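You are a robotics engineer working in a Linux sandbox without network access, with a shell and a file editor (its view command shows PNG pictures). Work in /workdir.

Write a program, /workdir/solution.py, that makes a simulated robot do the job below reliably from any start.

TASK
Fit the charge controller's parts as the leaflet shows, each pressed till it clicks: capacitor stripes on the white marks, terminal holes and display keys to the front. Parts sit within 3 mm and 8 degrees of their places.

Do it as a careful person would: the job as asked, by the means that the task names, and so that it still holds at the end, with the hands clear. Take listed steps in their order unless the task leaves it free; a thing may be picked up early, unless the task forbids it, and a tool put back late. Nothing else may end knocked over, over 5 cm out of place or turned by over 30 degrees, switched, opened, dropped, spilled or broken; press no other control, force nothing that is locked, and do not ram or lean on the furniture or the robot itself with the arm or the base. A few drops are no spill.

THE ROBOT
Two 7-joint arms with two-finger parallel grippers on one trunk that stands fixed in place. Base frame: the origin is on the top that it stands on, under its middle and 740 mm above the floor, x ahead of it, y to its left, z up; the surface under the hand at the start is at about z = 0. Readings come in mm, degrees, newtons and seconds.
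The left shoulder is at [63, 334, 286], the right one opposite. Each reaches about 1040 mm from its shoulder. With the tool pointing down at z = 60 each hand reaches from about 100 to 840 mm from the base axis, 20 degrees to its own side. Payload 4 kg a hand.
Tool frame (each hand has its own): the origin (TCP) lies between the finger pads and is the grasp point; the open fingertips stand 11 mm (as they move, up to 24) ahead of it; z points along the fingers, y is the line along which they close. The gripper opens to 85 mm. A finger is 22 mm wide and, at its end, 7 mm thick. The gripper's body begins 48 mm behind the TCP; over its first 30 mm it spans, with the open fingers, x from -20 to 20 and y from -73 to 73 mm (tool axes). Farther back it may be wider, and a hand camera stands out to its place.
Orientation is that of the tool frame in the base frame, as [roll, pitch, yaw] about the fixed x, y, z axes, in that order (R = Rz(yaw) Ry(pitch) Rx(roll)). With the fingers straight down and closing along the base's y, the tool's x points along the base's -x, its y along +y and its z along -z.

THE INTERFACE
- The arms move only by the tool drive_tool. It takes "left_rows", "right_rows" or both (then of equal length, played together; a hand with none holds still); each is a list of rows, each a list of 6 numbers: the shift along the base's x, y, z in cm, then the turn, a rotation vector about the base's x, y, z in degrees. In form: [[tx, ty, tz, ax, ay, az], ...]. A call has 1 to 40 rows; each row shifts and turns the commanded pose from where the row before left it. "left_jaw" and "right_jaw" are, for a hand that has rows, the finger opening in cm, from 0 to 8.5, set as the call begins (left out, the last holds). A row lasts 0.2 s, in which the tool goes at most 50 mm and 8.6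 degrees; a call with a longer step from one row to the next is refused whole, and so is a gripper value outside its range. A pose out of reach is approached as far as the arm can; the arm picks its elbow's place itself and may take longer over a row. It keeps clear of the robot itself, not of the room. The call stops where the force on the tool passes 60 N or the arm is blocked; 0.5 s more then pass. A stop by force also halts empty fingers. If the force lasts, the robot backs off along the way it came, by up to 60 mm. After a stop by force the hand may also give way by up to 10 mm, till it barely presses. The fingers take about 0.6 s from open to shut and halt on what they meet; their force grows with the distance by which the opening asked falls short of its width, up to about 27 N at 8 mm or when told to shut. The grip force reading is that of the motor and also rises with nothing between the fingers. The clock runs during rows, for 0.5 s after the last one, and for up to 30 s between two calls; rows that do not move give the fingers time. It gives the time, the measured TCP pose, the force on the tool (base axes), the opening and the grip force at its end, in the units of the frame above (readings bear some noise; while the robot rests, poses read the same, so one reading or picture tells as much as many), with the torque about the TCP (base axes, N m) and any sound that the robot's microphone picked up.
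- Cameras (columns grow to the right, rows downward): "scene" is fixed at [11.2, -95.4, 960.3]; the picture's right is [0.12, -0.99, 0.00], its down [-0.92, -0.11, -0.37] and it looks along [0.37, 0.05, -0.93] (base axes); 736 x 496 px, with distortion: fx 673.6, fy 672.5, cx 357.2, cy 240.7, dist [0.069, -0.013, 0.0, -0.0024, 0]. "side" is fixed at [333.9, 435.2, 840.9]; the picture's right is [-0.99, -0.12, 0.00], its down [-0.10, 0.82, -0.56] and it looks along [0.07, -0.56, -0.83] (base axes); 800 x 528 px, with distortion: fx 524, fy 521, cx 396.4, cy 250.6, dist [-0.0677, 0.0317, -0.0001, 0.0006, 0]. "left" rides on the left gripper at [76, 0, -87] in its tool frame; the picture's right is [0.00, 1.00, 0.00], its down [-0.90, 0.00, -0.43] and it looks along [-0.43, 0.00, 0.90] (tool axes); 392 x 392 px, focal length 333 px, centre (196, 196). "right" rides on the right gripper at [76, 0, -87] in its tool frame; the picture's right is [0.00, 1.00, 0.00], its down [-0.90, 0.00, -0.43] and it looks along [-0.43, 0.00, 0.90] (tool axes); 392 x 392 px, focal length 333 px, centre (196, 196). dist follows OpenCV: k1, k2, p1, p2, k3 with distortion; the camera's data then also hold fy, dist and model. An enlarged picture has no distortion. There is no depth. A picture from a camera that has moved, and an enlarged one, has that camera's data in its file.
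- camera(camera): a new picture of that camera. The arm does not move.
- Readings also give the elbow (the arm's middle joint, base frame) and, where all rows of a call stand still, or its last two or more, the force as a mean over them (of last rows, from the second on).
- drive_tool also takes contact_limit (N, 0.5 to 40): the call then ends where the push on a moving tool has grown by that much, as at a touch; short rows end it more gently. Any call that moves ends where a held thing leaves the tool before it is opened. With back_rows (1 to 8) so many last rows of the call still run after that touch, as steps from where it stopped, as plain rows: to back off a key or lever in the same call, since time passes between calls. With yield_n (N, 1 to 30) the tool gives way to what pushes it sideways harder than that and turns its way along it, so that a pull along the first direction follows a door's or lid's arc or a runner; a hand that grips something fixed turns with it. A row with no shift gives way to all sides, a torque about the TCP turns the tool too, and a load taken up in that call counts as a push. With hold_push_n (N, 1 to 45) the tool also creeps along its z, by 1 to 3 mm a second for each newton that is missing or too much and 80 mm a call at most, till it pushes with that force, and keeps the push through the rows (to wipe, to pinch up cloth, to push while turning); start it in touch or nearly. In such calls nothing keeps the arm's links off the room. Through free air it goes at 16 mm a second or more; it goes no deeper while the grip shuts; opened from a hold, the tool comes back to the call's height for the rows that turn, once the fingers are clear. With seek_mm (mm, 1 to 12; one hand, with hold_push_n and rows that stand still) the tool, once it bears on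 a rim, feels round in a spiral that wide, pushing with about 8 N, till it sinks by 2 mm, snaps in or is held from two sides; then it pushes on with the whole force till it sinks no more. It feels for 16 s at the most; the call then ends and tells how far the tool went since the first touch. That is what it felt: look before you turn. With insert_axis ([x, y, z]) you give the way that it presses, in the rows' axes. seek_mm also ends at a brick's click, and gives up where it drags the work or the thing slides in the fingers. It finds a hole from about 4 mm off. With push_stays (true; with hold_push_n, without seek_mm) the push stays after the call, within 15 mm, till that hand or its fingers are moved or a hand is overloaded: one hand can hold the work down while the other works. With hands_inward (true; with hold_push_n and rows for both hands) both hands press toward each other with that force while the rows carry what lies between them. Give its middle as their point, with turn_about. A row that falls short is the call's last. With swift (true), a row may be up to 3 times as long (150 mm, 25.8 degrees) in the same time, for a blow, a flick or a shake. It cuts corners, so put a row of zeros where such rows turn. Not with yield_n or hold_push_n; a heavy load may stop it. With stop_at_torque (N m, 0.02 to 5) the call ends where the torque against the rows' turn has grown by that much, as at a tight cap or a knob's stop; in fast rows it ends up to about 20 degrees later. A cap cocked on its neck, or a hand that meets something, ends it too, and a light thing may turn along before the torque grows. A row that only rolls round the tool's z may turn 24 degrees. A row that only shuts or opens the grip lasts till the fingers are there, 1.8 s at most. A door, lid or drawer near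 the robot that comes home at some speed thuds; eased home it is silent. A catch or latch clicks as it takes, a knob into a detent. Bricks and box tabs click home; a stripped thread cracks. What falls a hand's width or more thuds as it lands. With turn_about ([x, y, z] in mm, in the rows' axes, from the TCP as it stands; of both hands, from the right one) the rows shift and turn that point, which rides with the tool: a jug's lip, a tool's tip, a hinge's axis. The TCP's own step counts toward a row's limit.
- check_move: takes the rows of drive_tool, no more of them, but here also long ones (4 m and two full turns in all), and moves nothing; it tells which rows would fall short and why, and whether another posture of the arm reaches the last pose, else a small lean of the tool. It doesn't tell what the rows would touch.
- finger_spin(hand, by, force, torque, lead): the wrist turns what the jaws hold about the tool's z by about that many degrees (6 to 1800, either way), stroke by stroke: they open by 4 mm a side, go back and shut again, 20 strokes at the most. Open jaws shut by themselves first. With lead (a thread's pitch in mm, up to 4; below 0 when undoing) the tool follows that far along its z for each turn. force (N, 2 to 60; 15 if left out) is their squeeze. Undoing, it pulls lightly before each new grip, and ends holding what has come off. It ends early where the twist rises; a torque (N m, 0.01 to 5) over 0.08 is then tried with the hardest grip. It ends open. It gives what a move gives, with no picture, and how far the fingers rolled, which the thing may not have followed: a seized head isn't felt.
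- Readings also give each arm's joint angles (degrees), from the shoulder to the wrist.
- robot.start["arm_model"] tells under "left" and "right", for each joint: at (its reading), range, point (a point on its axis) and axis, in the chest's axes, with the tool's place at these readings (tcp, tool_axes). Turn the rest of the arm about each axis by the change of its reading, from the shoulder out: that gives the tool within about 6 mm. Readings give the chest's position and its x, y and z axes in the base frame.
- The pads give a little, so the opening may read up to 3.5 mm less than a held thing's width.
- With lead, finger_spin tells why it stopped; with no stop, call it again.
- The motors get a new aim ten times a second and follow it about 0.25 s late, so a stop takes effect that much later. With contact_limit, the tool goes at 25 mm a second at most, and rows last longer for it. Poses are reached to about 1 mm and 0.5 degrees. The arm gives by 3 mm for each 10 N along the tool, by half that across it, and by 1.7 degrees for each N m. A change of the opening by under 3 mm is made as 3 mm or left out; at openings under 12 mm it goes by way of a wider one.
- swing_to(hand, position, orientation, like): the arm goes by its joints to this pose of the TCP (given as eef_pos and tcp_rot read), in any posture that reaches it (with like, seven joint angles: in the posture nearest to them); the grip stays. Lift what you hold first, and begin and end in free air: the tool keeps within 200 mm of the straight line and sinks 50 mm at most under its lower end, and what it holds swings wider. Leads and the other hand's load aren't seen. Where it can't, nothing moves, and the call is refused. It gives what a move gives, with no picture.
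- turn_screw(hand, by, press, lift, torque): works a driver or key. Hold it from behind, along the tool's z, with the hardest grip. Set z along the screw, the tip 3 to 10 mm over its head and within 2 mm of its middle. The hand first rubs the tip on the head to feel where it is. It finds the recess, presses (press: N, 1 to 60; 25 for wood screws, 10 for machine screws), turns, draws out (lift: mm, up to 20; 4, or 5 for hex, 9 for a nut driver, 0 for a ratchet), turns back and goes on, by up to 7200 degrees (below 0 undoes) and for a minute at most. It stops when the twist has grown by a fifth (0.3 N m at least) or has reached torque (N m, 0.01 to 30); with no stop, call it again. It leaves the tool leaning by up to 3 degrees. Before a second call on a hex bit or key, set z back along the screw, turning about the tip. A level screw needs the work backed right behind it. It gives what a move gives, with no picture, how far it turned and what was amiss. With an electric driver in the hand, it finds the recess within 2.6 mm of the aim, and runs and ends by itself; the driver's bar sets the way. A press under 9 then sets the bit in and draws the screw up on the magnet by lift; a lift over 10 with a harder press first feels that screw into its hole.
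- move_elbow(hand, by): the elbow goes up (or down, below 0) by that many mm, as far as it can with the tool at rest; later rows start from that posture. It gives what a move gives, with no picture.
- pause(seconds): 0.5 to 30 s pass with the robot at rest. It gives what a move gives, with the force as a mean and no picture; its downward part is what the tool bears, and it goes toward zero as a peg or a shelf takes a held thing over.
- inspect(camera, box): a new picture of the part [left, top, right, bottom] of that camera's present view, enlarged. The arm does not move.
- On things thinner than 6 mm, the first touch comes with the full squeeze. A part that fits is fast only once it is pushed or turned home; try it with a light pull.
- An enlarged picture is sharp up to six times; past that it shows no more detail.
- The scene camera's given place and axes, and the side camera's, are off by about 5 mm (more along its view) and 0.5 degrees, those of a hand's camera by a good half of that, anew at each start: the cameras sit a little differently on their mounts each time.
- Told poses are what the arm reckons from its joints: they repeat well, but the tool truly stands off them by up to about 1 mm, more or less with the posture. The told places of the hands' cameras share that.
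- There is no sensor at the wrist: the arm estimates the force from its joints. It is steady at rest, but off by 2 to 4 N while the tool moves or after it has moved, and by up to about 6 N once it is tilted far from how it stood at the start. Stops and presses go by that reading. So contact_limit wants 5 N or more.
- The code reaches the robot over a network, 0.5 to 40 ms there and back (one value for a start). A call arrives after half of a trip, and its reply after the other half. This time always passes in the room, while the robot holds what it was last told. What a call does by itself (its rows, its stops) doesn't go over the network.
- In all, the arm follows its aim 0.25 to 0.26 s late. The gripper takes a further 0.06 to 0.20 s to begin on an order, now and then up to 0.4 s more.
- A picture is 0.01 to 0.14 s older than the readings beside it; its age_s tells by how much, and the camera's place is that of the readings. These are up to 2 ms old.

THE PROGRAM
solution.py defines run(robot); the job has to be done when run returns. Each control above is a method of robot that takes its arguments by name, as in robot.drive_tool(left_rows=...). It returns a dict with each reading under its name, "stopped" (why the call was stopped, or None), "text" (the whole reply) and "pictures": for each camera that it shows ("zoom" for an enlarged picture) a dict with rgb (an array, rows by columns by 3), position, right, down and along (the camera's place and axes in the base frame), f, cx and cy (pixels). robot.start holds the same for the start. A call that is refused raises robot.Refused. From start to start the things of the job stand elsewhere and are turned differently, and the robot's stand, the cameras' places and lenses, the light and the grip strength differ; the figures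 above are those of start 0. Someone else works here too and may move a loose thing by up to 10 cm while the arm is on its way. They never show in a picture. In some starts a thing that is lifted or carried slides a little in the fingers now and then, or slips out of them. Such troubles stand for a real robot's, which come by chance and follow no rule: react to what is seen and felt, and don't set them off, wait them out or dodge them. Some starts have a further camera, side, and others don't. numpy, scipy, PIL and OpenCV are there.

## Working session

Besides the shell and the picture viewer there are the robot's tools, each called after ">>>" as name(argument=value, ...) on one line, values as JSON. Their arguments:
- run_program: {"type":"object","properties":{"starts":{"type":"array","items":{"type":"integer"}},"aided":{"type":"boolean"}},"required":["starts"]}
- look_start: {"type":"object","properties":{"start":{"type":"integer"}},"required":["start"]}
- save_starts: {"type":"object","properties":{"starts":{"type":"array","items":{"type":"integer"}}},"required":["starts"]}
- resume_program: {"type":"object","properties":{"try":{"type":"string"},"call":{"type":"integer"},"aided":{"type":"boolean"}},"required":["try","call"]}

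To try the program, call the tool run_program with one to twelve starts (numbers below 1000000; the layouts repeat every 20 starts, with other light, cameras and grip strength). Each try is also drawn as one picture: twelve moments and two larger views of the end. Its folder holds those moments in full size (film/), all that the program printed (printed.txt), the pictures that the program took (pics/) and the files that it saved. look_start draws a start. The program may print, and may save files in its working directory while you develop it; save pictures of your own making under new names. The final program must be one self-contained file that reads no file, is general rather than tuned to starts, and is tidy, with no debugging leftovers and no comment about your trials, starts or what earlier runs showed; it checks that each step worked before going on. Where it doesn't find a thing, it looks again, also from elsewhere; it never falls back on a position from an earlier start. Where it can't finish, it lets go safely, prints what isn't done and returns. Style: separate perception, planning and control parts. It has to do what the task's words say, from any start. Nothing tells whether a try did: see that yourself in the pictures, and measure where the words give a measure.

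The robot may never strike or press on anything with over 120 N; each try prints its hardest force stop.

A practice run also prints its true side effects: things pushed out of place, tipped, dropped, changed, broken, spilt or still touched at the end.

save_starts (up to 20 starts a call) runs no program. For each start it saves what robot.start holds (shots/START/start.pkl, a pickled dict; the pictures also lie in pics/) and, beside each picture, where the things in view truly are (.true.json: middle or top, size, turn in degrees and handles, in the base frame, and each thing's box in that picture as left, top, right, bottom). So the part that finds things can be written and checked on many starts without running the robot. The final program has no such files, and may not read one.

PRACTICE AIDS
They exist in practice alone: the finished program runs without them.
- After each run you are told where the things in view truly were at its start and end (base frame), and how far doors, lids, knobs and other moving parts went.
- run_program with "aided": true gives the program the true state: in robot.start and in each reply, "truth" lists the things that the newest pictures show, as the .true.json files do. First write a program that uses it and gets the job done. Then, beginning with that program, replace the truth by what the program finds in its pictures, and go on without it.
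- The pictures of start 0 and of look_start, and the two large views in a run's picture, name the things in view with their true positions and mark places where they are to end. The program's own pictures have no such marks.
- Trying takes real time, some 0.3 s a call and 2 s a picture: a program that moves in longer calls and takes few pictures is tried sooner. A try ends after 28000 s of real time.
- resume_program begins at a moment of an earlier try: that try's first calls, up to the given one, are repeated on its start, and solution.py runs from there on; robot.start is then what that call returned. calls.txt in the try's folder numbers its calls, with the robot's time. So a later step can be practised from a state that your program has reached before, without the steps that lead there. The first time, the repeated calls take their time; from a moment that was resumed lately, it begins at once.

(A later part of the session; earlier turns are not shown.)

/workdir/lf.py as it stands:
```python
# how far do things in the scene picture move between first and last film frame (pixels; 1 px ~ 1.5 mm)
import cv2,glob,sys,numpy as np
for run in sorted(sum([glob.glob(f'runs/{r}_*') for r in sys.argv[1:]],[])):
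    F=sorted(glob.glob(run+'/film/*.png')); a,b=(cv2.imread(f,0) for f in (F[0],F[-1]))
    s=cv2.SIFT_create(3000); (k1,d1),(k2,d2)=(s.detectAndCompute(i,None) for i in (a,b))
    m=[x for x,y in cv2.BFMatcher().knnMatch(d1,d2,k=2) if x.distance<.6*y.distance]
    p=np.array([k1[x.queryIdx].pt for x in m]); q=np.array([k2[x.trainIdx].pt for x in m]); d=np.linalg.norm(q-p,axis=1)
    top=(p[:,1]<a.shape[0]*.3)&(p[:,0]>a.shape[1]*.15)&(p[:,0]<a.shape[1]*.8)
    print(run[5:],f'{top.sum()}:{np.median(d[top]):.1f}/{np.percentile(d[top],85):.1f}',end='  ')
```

>>> run_program(starts=[210,211,212,213,214,215,216,217,218,219], aided=false)

```text
start 210: the program ran to its end; ended at 730 s after 413 calls; force stops 0; side effects: none; picture: runs/027_start210/film.png
truly, at the start (base frame, mm): red fuse middle [308.0, -316.0, 15.0], turned -101.0 degrees; yellow fuse middle [178.0, 126.0, 15.0], turned -53.0 degrees; buzzer middle [318.0, -267.0, 15.0], turned -101.0 degrees; display module middle [353.0, -376.0, 14.0], turned -101.0 degrees; green terminal block middle [209.0, 87.0, 15.0], turned 127.0 degrees; grey terminal block middle [222.0, 160.0, 15.0], turned -53.0 degrees; blue terminal block middle [148.0, 166.0, 15.0], turned -53.0 degrees; menu knob middle [299.0, -365.0, 20.0], turned -101.0 degrees; relay middle [192.0, 200.0, 21.0], turned -53.0 degrees; relay middle [252.0, 120.0, 21.0], turned 127.0 degrees; ring choke middle [372.0, -277.0, 24.0], turned -101.0 degrees; heat sink middle [416.0, -337.0, 25.0], turned -101.0 degrees; heat sink middle [407.0, -386.0, 25.0], turned -101.0 degrees; capacitor middle [235.0, 233.0, 25.0], turned -53.0 degrees; capacitor middle [266.0, 193.0, 25.0], turned 127.0 degrees; capacitor middle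 [426.0, -287.0, 25.0], turned -101.0 degrees
truly, at the end (base frame, mm): red fuse middle [295.0, -65.0, 43.0], turned -90.0 degrees; yellow fuse middle [295.0, -93.0, 43.0], turned -90.0 degrees; buzzer middle [295.0, -118.0, 33.0], turned -90.0 degrees; display module middle [337.0, -123.0, 40.0], turned -89.0 degrees; green terminal block middle [295.0, 21.0, 43.0], turned -90.0 degrees; grey terminal block middle [295.0, -6.0, 43.0], turned -90.0 degrees; blue terminal block middle [295.0, -33.0, 43.0], turned -90.0 degrees; menu knob middle [295.0, -142.0, 48.0], turned -90.0 degrees; relay middle [337.0, 13.0, 39.0], turned -90.0 degrees; relay middle [337.0, -29.0, 39.0], turned -90.0 degrees; ring choke middle [337.0, -71.0, 42.0], turned -90.0 degrees; heat sink middle [377.0, -85.0, 43.0], turned -90.0 degrees; heat sink middle [377.0, -127.0, 43.0], turned -90.0 degrees; capacitor middle [377.0, 19.0, 43.0], turned -90.0 degrees; capacitor middle [377.0, -12.0, 43.0], turned -90.0 degrees; capacitor middle [377.0, -43.0, 43.0], turned -90.0 degrees
All parts are fitted.

start 211: the program ran to its end; ended at 693 s after 409 calls; force stops 0; side effects: none; picture: runs/027_start211/film.png
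truly, at the start (base frame, mm): red fuse middle [243.0, -298.0, 15.0], turned -86.0 degrees; yellow fuse middle [279.0, 194.0, 15.0], turned -105.0 degrees; buzzer middle [240.0, -248.0, 15.0], turned -86.0 degrees; display module middle [301.0, -344.0, 14.0], turned -86.0 degrees; green terminal block middle [266.0, 146.0, 15.0], turned 75.0 degrees; grey terminal block middle [332.0, 179.0, 15.0], turned -105.0 degrees; blue terminal block middle [293.0, 242.0, 15.0], turned -105.0 degrees; menu knob middle [246.0, -348.0, 20.0], turned -86.0 degrees; relay middle [346.0, 228.0, 21.0], turned -105.0 degrees; relay middle [319.0, 131.0, 21.0], turned 75.0 degrees; ring choke middle [295.0, -245.0, 24.0], turned -86.0 degrees; heat sink middle [353.0, -291.0, 25.0], turned -86.0 degrees; heat sink middle [356.0, -341.0, 25.0], turned -86.0 degrees; capacitor middle [399.0, 213.0, 25.0], turned -105.0 degrees; capacitor middle [385.0, 165.0, 25.0], turned 75.0 degrees; capacitor middle [350.0, -241.0, 25.0], turned -86.0 degrees
truly, at the end (base frame, mm): red fuse middle [295.0, -65.0, 43.0], turned -90.0 degrees; yellow fuse middle [295.0, -94.0, 43.0], turned -90.0 degrees; buzzer middle [295.0, -118.0, 33.0], turned -90.0 degrees; display module middle [337.0, -123.0, 40.0], turned -90.0 degrees; green terminal block middle [295.0, 21.0, 43.0], turned -90.0 degrees; grey terminal block middle [295.0, -6.0, 43.0], turned -90.0 degrees; blue terminal block middle [295.0, -33.0, 43.0], turned -90.0 degrees; menu knob middle [295.0, -142.0, 48.0], turned -91.0 degrees; relay middle [337.0, 13.0, 39.0], turned -90.0 degrees; relay middle [337.0, -29.0, 39.0], turned -90.0 degrees; ring choke middle [337.0, -71.0, 42.0], turned -90.0 degrees; heat sink middle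 [377.0, -85.0, 43.0], turned -90.0 degrees; heat sink middle [377.0, -127.0, 43.0], turned -90.0 degrees; capacitor middle [377.0, 19.0, 43.0], turned -90.0 degrees; capacitor middle [377.0, -12.0, 43.0], turned -90.0 degrees; capacitor middle [377.0, -43.0, 43.0], turned -90.0 degrees
All parts are fitted.

start 212: the program ran to its end; ended at 681 s after 392 calls; force stops 0; side effects: none; picture: runs/027_start212/film.png
truly, at the start (base frame, mm): red fuse middle [344.0, -292.0, 15.0], turned -120.0 degrees; yellow fuse middle [347.0, 190.0, 15.0], turned -75.0 degrees; buzzer middle [369.0, -249.0, 15.0], turned -120.0 degrees; display module middle [367.0, -363.0, 14.0], turned -120.0 degrees; green terminal block middle [361.0, 142.0, 15.0], turned 105.0 degrees; grey terminal block middle [401.0, 205.0, 15.0], turned -75.0 degrees; blue terminal block middle [334.0, 238.0, 15.0], turned -75.0 degrees; menu knob middle [319.0, -335.0, 20.0], turned -120.0 degrees; relay middle [387.0, 253.0, 21.0], turned -75.0 degrees; relay middle [414.0, 156.0, 21.0], turned 105.0 degrees; ring choke middle [416.0, -276.0, 24.0], turned -120.0 degrees; heat sink middle [439.0, -347.0, 25.0], turned -120.0 degrees; heat sink middle [415.0, -390.0, 25.0], turned -120.0 degrees; capacitor middle [440.0, 267.0, 25.0], turned -75.0 degrees; capacitor middle [454.0, 219.0, 25.0], turned 105.0 degrees; capacitor middle [464.0, -303.0, 25.0], turned -120.0 degrees
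truly, at the end (base frame, mm): red fuse middle [295.0, -65.0, 43.0], turned -90.0 degrees; yellow fuse middle [295.0, -94.0, 43.0], turned -90.0 degrees; buzzer middle [295.0, -118.0, 33.0], turned -90.0 degrees; display module middle [337.0, -123.0, 40.0], turned -90.0 degrees; green terminal block middle [295.0, 21.0, 43.0], turned -90.0 degrees; grey terminal block middle [295.0, -6.0, 43.0], turned -90.0 degrees; blue terminal block middle [295.0, -33.0, 43.0], turned -90.0 degrees; menu knob middle [295.0, -142.0, 48.0], turned -90.0 degrees; relay middle [337.0, 13.0, 39.0], turned -90.0 degrees; relay middle [337.0, -29.0, 39.0], turned -90.0 degrees; ring choke middle [337.0, -71.0, 42.0], turned -90.0 degrees; heat sink middle [377.0, -85.0, 43.0], turned -90.0 degrees; heat sink middle [377.0, -127.0, 43.0], turned -89.0 degrees; capacitor middle [377.0, 19.0, 43.0], turned -90.0 degrees; capacitor middle [377.0, -12.0, 43.0], turned -90.0 degrees; capacitor middle [377.0, -43.0, 43.0], turned -90.0 degrees
All parts are fitted.

start 213: the program ran to its end; ended at 694 s after 398 calls; force stops 0; side effects: none; picture: runs/027_start213/film.png
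truly, at the start (base frame, mm): red fuse middle [237.0, -277.0, 15.0], turned -129.0 degrees; yellow fuse middle [210.0, 147.0, 15.0], turned -83.0 degrees; buzzer middle [269.0, -238.0, 15.0], turned -129.0 degrees; display module middle [248.0, -350.0, 14.0], turned -129.0 degrees; green terminal block middle [216.0, 98.0, 15.0], turned 97.0 degrees; grey terminal block middle [264.0, 154.0, 15.0], turned -83.0 degrees; blue terminal block middle [203.0, 197.0, 15.0], turned -83.0 degrees; menu knob middle [206.0, -315.0, 20.0], turned -129.0 degrees; relay middle [258.0, 204.0, 21.0], turned -83.0 degrees; relay middle [270.0, 105.0, 21.0], turned 97.0 degrees; ring choke middle [311.0, -273.0, 24.0], turned -129.0 degrees; heat sink middle [322.0, -346.0, 25.0], turned -129.0 degrees; heat sink middle [291.0, -385.0, 25.0], turned -129.0 degrees; capacitor middle [312.0, 211.0, 25.0], turned -83.0 degrees; capacitor middle [319.0, 161.0, 25.0], turned 97.0 degrees; capacitor middle [354.0, -308.0, 25.0], turned -129.0 degrees
truly, at the end (base frame, mm): red fuse middle [295.0, -66.0, 43.0], turned -90.0 degrees; yellow fuse middle [295.0, -94.0, 43.0], turned -90.0 degrees; buzzer middle [295.0, -119.0, 33.0], turned -90.0 degrees; display module middle [337.0, -123.0, 40.0], turned -90.0 degrees; green terminal block middle [295.0, 21.0, 43.0], turned -90.0 degrees; grey terminal block middle [295.0, -7.0, 43.0], turned -90.0 degrees; blue terminal block middle [295.0, -34.0, 43.0], turned -90.0 degrees; menu knob middle [295.0, -142.0, 48.0], turned -90.0 degrees; relay middle [337.0, 12.0, 39.0], turned -90.0 degrees; relay middle [337.0, -30.0, 39.0], turned -90.0 degrees; ring choke middle [337.0, -72.0, 42.0], turned -90.0 degrees; heat sink middle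 [377.0, -86.0, 43.0], turned -90.0 degrees; heat sink middle [377.0, -127.0, 43.0], turned -90.0 degrees; capacitor middle [377.0, 18.0, 43.0], turned -90.0 degrees; capacitor middle [377.0, -13.0, 43.0], turned -90.0 degrees; capacitor middle [377.0, -43.0, 43.0], turned -90.0 degrees
All parts are fitted.

start 214: the program ran to its end; ended at 667 s after 386 calls; force stops 0; side effects: none; picture: runs/027_start214/film.png
truly, at the start (base frame, mm): red fuse middle [244.0, -304.0, 15.0], turned -88.0 degrees; yellow fuse middle [246.0, 169.0, 15.0], turned -54.0 degrees; buzzer middle [243.0, -254.0, 15.0], turned -88.0 degrees; display module middle [301.0, -352.0, 14.0], turned -88.0 degrees; green terminal block middle [275.0, 128.0, 15.0], turned 126.0 degrees; grey terminal block middle [290.0, 201.0, 15.0], turned -54.0 degrees; blue terminal block middle [216.0, 209.0, 15.0], turned -54.0 degrees; menu knob middle [246.0, -354.0, 20.0], turned -88.0 degrees; relay middle [261.0, 241.0, 21.0], turned -54.0 degrees; relay middle [320.0, 160.0, 21.0], turned 126.0 degrees; ring choke middle [297.0, -252.0, 24.0], turned -88.0 degrees; heat sink middle [354.0, -300.0, 25.0], turned -88.0 degrees; heat sink middle [356.0, -350.0, 25.0], turned -88.0 degrees; capacitor middle [305.0, 274.0, 25.0], turned -54.0 degrees; capacitor middle [335.0, 233.0, 25.0], turned 126.0 degrees; capacitor middle [352.0, -250.0, 25.0], turned -88.0 degrees
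truly, at the end (base frame, mm): red fuse middle [295.0, -66.0, 43.0], turned -90.0 degrees; yellow fuse middle [295.0, -94.0, 43.0], turned -90.0 degrees; buzzer middle [295.0, -118.0, 33.0], turned -90.0 degrees; display module middle [337.0, -123.0, 40.0], turned -90.0 degrees; green terminal block middle [295.0, 21.0, 43.0], turned -90.0 degrees; grey terminal block middle [295.0, -6.0, 43.0], turned -90.0 degrees; blue terminal block middle [295.0, -33.0, 43.0], turned -90.0 degrees; menu knob middle [295.0, -142.0, 48.0], turned -90.0 degrees; relay middle [337.0, 13.0, 39.0], turned -90.0 degrees; relay middle [337.0, -29.0, 39.0], turned -90.0 degrees; ring choke middle [337.0, -71.0, 42.0], turned -90.0 degrees; heat sink middle [377.0, -85.0, 43.0], turned -90.0 degrees; heat sink middle [377.0, -127.0, 43.0], turned -90.0 degrees; capacitor middle [377.0, 19.0, 43.0], turned -90.0 degrees; capacitor middle [377.0, -12.0, 43.0], turned -90.0 degrees; capacitor middle [377.0, -43.0, 43.0], turned -90.0 degrees
All parts are fitted.

start 215: the program ran to its end; ended at 684 s after 392 calls; force stops 0; side effects: none; picture: runs/027_start215/film.png
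truly, at the start (base frame, mm): red fuse middle [203.0, -312.0, 15.0], turned -90.0 degrees; yellow fuse middle [203.0, 149.0, 15.0], turned -59.0 degrees; buzzer middle [203.0, -262.0, 15.0], turned -90.0 degrees; display module middle [258.0, -362.0, 14.0], turned -90.0 degrees; green terminal block middle [229.0, 106.0, 15.0], turned 121.0 degrees; grey terminal block middle [250.0, 177.0, 15.0], turned -59.0 degrees; blue terminal block middle [177.0, 191.0, 15.0], turned -59.0 degrees; menu knob middle [203.0, -362.0, 20.0], turned -90.0 degrees; relay middle [224.0, 220.0, 21.0], turned -59.0 degrees; relay middle [276.0, 134.0, 21.0], turned 121.0 degrees; ring choke middle [258.0, -262.0, 24.0], turned -90.0 degrees; heat sink middle [313.0, -311.0, 25.0], turned -90.0 degrees; heat sink middle [313.0, -361.0, 25.0], turned -90.0 degrees; capacitor middle [271.0, 248.0, 25.0], turned -59.0 degrees; capacitor middle [297.0, 205.0, 25.0], turned 121.0 degrees; capacitor middle [313.0, -261.0, 25.0], turned -90.0 degrees
truly, at the end (base frame, mm): red fuse middle [295.0, -65.0, 43.0], turned -90.0 degrees; yellow fuse middle [295.0, -94.0, 43.0], turned -90.0 degrees; buzzer middle [295.0, -118.0, 33.0], turned -90.0 degrees; display module middle [337.0, -123.0, 40.0], turned -90.0 degrees; green terminal block middle [295.0, 21.0, 43.0], turned -91.0 degrees; grey terminal block middle [295.0, -6.0, 43.0], turned -90.0 degrees; blue terminal block middle [295.0, -33.0, 43.0], turned -90.0 degrees; menu knob middle [295.0, -142.0, 48.0], turned -90.0 degrees; relay middle [337.0, 13.0, 39.0], turned -90.0 degrees; relay middle [337.0, -29.0, 39.0], turned -90.0 degrees; ring choke middle [337.0, -71.0, 42.0], turned -90.0 degrees; heat sink middle [377.0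, -85.0, 43.0], turned -90.0 degrees; heat sink middle [377.0, -127.0, 43.0], turned -90.0 degrees; capacitor middle [377.0, 19.0, 43.0], turned -92.0 degrees; capacitor middle [377.0, -12.0, 43.0], turned -90.0 degrees; capacitor middle [377.0, -43.0, 43.0], turned -90.0 degrees
All parts are fitted.

start 216: the program ran to its end; ended at 678 s after 388 calls; force stops 0; side effects: none; picture: runs/027_start216/film.png
truly, at the start (base frame, mm): red fuse middle [289.0, -285.0, 15.0], turned -93.0 degrees; yellow fuse middle [235.0, 206.0, 15.0], turned -91.0 degrees; buzzer middle [292.0, -236.0, 15.0], turned -93.0 degrees; display module middle [341.0, -339.0, 14.0], turned -93.0 degrees; green terminal block middle [234.0, 156.0, 15.0], turned 89.0 degrees; grey terminal block middle [290.0, 205.0, 15.0], turned -91.0 degrees; blue terminal block middle [236.0, 256.0, 15.0], turned -91.0 degrees; menu knob middle [286.0, -335.0, 20.0], turned -93.0 degrees; relay middle [291.0, 255.0, 21.0], turned -91.0 degrees; relay middle [289.0, 155.0, 21.0], turned 89.0 degrees; ring choke middle [347.0, -239.0, 24.0], turned -93.0 degrees; heat sink middle [399.0, -292.0, 25.0], turned -93.0 degrees; heat sink middle [396.0, -342.0, 25.0], turned -93.0 degrees; capacitor middle [346.0, 255.0, 25.0], turned -91.0 degrees; capacitor middle [345.0, 205.0, 25.0], turned 89.0 degrees; capacitor middle [402.0, -242.0, 25.0], turned -93.0 degrees
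truly, at the end (base frame, mm): red fuse middle [295.0, -65.0, 43.0], turned -90.0 degrees; yellow fuse middle [295.0, -94.0, 43.0], turned -90.0 degrees; buzzer middle [295.0, -118.0, 33.0], turned -90.0 degrees; display module middle [337.0, -123.0, 40.0], turned -90.0 degrees; green terminal block middle [295.0, 21.0, 43.0], turned -90.0 degrees; grey terminal block middle [295.0, -6.0, 43.0], turned -90.0 degrees; blue terminal block middle [295.0, -33.0, 43.0], turned -90.0 degrees; menu knob middle [295.0, -142.0, 48.0], turned -90.0 degrees; relay middle [337.0, 13.0, 39.0], turned -90.0 degrees; relay middle [337.0, -29.0, 39.0], turned -90.0 degrees; ring choke middle [337.0, -71.0, 42.0], turned -90.0 degrees; heat sink middle [377.0, -85.0, 43.0], turned -90.0 degrees; heat sink middle [377.0, -127.0, 43.0], turned -90.0 degrees; capacitor middle [377.0, 19.0, 43.0], turned -90.0 degrees; capacitor middle [377.0, -12.0, 43.0], turned -90.0 degrees; capacitor middle [377.0, -43.0, 43.0], turned -91.0 degrees
All parts are fitted.

start 217: the program ran to its end; ended at 808 s after 433 calls; force stops 0; side effects: none; picture: runs/027_start217/film.png
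truly, at the start (base frame, mm): red fuse middle [214.0, -332.0, 15.0], turned -63.0 degrees; yellow fuse middle [363.0, 172.0, 15.0], turned -89.0 degrees; buzzer middle [191.0, -288.0, 15.0], turned -63.0 degrees; display module middle [285.0, -352.0, 14.0], turned -63.0 degrees; green terminal block middle [365.0, 122.0, 15.0], turned 91.0 degrees; grey terminal block middle [418.0, 173.0, 15.0], turned -89.0 degrees; blue terminal block middle [362.0, 222.0, 15.0], turned -89.0 degrees; menu knob middle [237.0, -377.0, 20.0], turned -63.0 degrees; relay middle [417.0, 223.0, 21.0], turned -89.0 degrees; relay middle [420.0, 123.0, 21.0], turned 91.0 degrees; ring choke middle [239.0, -263.0, 24.0], turned -63.0 degrees; heat sink middle [311.0, -282.0, 25.0], turned -63.0 degrees; heat sink middle [334.0, -326.0, 25.0], turned -63.0 degrees; capacitor middle [472.0, 225.0, 25.0], turned -89.0 degrees; capacitor middle [473.0, 175.0, 25.0], turned 91.0 degrees; capacitor middle [288.0, -237.0, 25.0], turned -63.0 degrees
truly, at the end (base frame, mm): red fuse middle [295.0, -65.0, 43.0], turned -90.0 degrees; yellow fuse middle [295.0, -94.0, 43.0], turned -90.0 degrees; buzzer middle [295.0, -118.0, 33.0], turned -90.0 degrees; display module middle [337.0, -123.0, 40.0], turned -90.0 degrees; green terminal block middle [295.0, 21.0, 43.0], turned -90.0 degrees; grey terminal block middle [295.0, -6.0, 43.0], turned -90.0 degrees; blue terminal block middle [295.0, -33.0, 43.0], turned -90.0 degrees; menu knob middle [295.0, -142.0, 48.0], turned 120.0 degrees; relay middle [337.0, 13.0, 39.0], turned -90.0 degrees; relay middle [337.0, -29.0, 39.0], turned -90.0 degrees; ring choke middle [337.0, -71.0, 42.0], turned -90.0 degrees; heat sink middle [377.0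, -85.0, 43.0], turned -90.0 degrees; heat sink middle [377.0, -127.0, 43.0], turned -90.0 degrees; capacitor middle [377.0, 19.0, 43.0], turned -90.0 degrees; capacitor middle [377.0, -12.0, 43.0], turned -91.0 degrees; capacitor middle [377.0, -43.0, 43.0], turned -90.0 degrees
menu knob: it is not between the fingers
All parts are fitted.

start 218: the program ran to its end; ended at 704 s after 388 calls; force stops 0; side effects: none; picture: runs/027_start218/film.png
truly, at the start (base frame, mm): red fuse middle [330.0, -347.0, 15.0], turned -66.0 degrees; yellow fuse middle [263.0, 197.0, 15.0], turned -89.0 degrees; buzzer middle [310.0, -301.0, 15.0], turned -66.0 degrees; display module middle [401.0, -370.0, 14.0], turned -66.0 degrees; green terminal block middle [264.0, 147.0, 15.0], turned 91.0 degrees; grey terminal block middle [318.0, 198.0, 15.0], turned -89.0 degrees; blue terminal block middle [263.0, 247.0, 15.0], turned -89.0 degrees; menu knob middle [351.0, -392.0, 20.0], turned -66.0 degrees; relay middle [318.0, 248.0, 21.0], turned -89.0 degrees; relay middle [319.0, 148.0, 21.0], turned 91.0 degrees; ring choke middle [360.0, -279.0, 24.0], turned -66.0 degrees; heat sink middle [431.0, -302.0, 25.0], turned -66.0 degrees; heat sink middle [451.0, -348.0, 25.0], turned -66.0 degrees; capacitor middle [373.0, 249.0, 25.0], turned -89.0 degrees; capacitor middle [373.0, 199.0, 25.0], turned 91.0 degrees; capacitor middle [411.0, -256.0, 25.0], turned -66.0 degrees
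truly, at the end (base frame, mm): red fuse middle [295.0, -65.0, 43.0], turned -90.0 degrees; yellow fuse middle [295.0, -94.0, 43.0], turned -90.0 degrees; buzzer middle [295.0, -118.0, 33.0], turned -90.0 degrees; display module middle [337.0, -123.0, 40.0], turned -90.0 degrees; green terminal block middle [295.0, 21.0, 43.0], turned -90.0 degrees; grey terminal block middle [295.0, -6.0, 43.0], turned -90.0 degrees; blue terminal block middle [295.0, -33.0, 43.0], turned -90.0 degrees; menu knob middle [295.0, -142.0, 48.0], turned -67.0 degrees; relay middle [337.0, 13.0, 39.0], turned -90.0 degrees; relay middle [337.0, -29.0, 39.0], turned -90.0 degrees; ring choke middle [337.0, -71.0, 42.0], turned -90.0 degrees; heat sink middle [377.0, -85.0, 43.0], turned -90.0 degrees; heat sink middle [377.0, -127.0, 43.0], turned -90.0 degrees; capacitor middle [377.0, 19.0, 43.0], turned -90.0 degrees; capacitor middle [377.0, -12.0, 43.0], turned -91.0 degrees; capacitor middle [377.0, -43.0, 43.0], turned -90.0 degrees
All parts are fitted.

start 219: the program ran to its end; ended at 973 s after 483 calls; force stops 0; side effects: none; picture: runs/027_start219/film.png
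truly, at the start (base frame, mm): red fuse middle [339.0, -290.0, 15.0], turned -116.0 degrees; yellow fuse middle [325.0, 174.0, 15.0], turned -70.0 degrees; buzzer middle [362.0, -245.0, 15.0], turned -116.0 degrees; display module middle [367.0, -359.0, 14.0], turned -116.0 degrees; green terminal block middle [341.0, 127.0, 15.0], turned 110.0 degrees; grey terminal block middle [376.0, 193.0, 15.0], turned -70.0 degrees; blue terminal block middle [308.0, 221.0, 15.0], turned -70.0 degrees; menu knob middle [317.0, -335.0, 20.0], turned -116.0 degrees; relay middle [360.0, 240.0, 21.0], turned -70.0 degrees; relay middle [393.0, 146.0, 21.0], turned 110.0 degrees; ring choke middle [411.0, -270.0, 24.0], turned -116.0 degrees; heat sink middle [438.0, -339.0, 25.0], turned -116.0 degrees; heat sink middle [416.0, -384.0, 25.0], turned -116.0 degrees; capacitor middle [411.0, 258.0, 25.0], turned -70.0 degrees; capacitor middle [428.0, 211.0, 25.0], turned 110.0 degrees; capacitor middle [460.0, -294.0, 25.0], turned -116.0 degrees
truly, at the end (base frame, mm): red fuse middle [295.0, -65.0, 43.0], turned -90.0 degrees; yellow fuse middle [295.0, -94.0, 43.0], turned -90.0 degrees; buzzer middle [295.0, -118.0, 33.0], turned -90.0 degrees; display module middle [337.0, -123.0, 40.0], turned -90.0 degrees; green terminal block middle [295.0, 20.0, 43.0], turned -90.0 degrees; grey terminal block middle [295.0, -7.0, 43.0], turned -90.0 degrees; blue terminal block middle [295.0, -33.0, 43.0], turned -90.0 degrees; menu knob middle [295.0, -143.0, 48.0], turned -90.0 degrees; relay middle [337.0, 12.0, 39.0], turned -90.0 degrees; relay middle [337.0, -30.0, 39.0], turned -90.0 degrees; ring choke middle [337.0, -72.0, 42.0], turned -90.0 degrees; heat sink middle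 [377.0, -86.0, 43.0], turned -90.0 degrees; heat sink middle [377.0, -128.0, 43.0], turned -90.0 degrees; capacitor middle [377.0, 18.0, 43.0], turned -90.0 degrees; capacitor middle [377.0, -13.0, 43.0], turned -90.0 degrees; capacitor middle [377.0, -43.0, 43.0], turned -91.0 degrees
capacitor: it slipped out of the fingers
All parts are fitted.
```

```bash
cd /workdir; python lf.py 027; python - <<'EOF'
import cv2,glob,numpy as np
L=[]
for run in sorted(glob.glob('/workdir/runs/027_*')):
    F=sorted(glob.glob(run+'/film/*.png')); im=cv2.resize(cv2.imread(F[-1]),(400,268),interpolation=cv2.INTER_AREA); cv2.putText(im,run[-3:],(4,22),0,.8,(0,255,255),2); L.append(im)
n=4; L+=[0*L[0]]*(-len(L)%n); cv2.imwrite('/workdir/pics/a.png',np.vstack([np.hstack(L[i:i+n]) for i in range(0,len(L),n)]))
EOF
```

```text
027_start210 132:0.0/0.1  027_start211 104:0.0/0.1  027_start212 219:0.0/0.1  027_start213 247:0.0/0.1  027_start214 261:0.0/0.1  027_start215 244:0.0/0.1  027_start216 177:0.0/0.1  027_start217 157:0.0/0.1  027_start218 208:0.0/0.1  027_start219 141:0.0/0.1  
```

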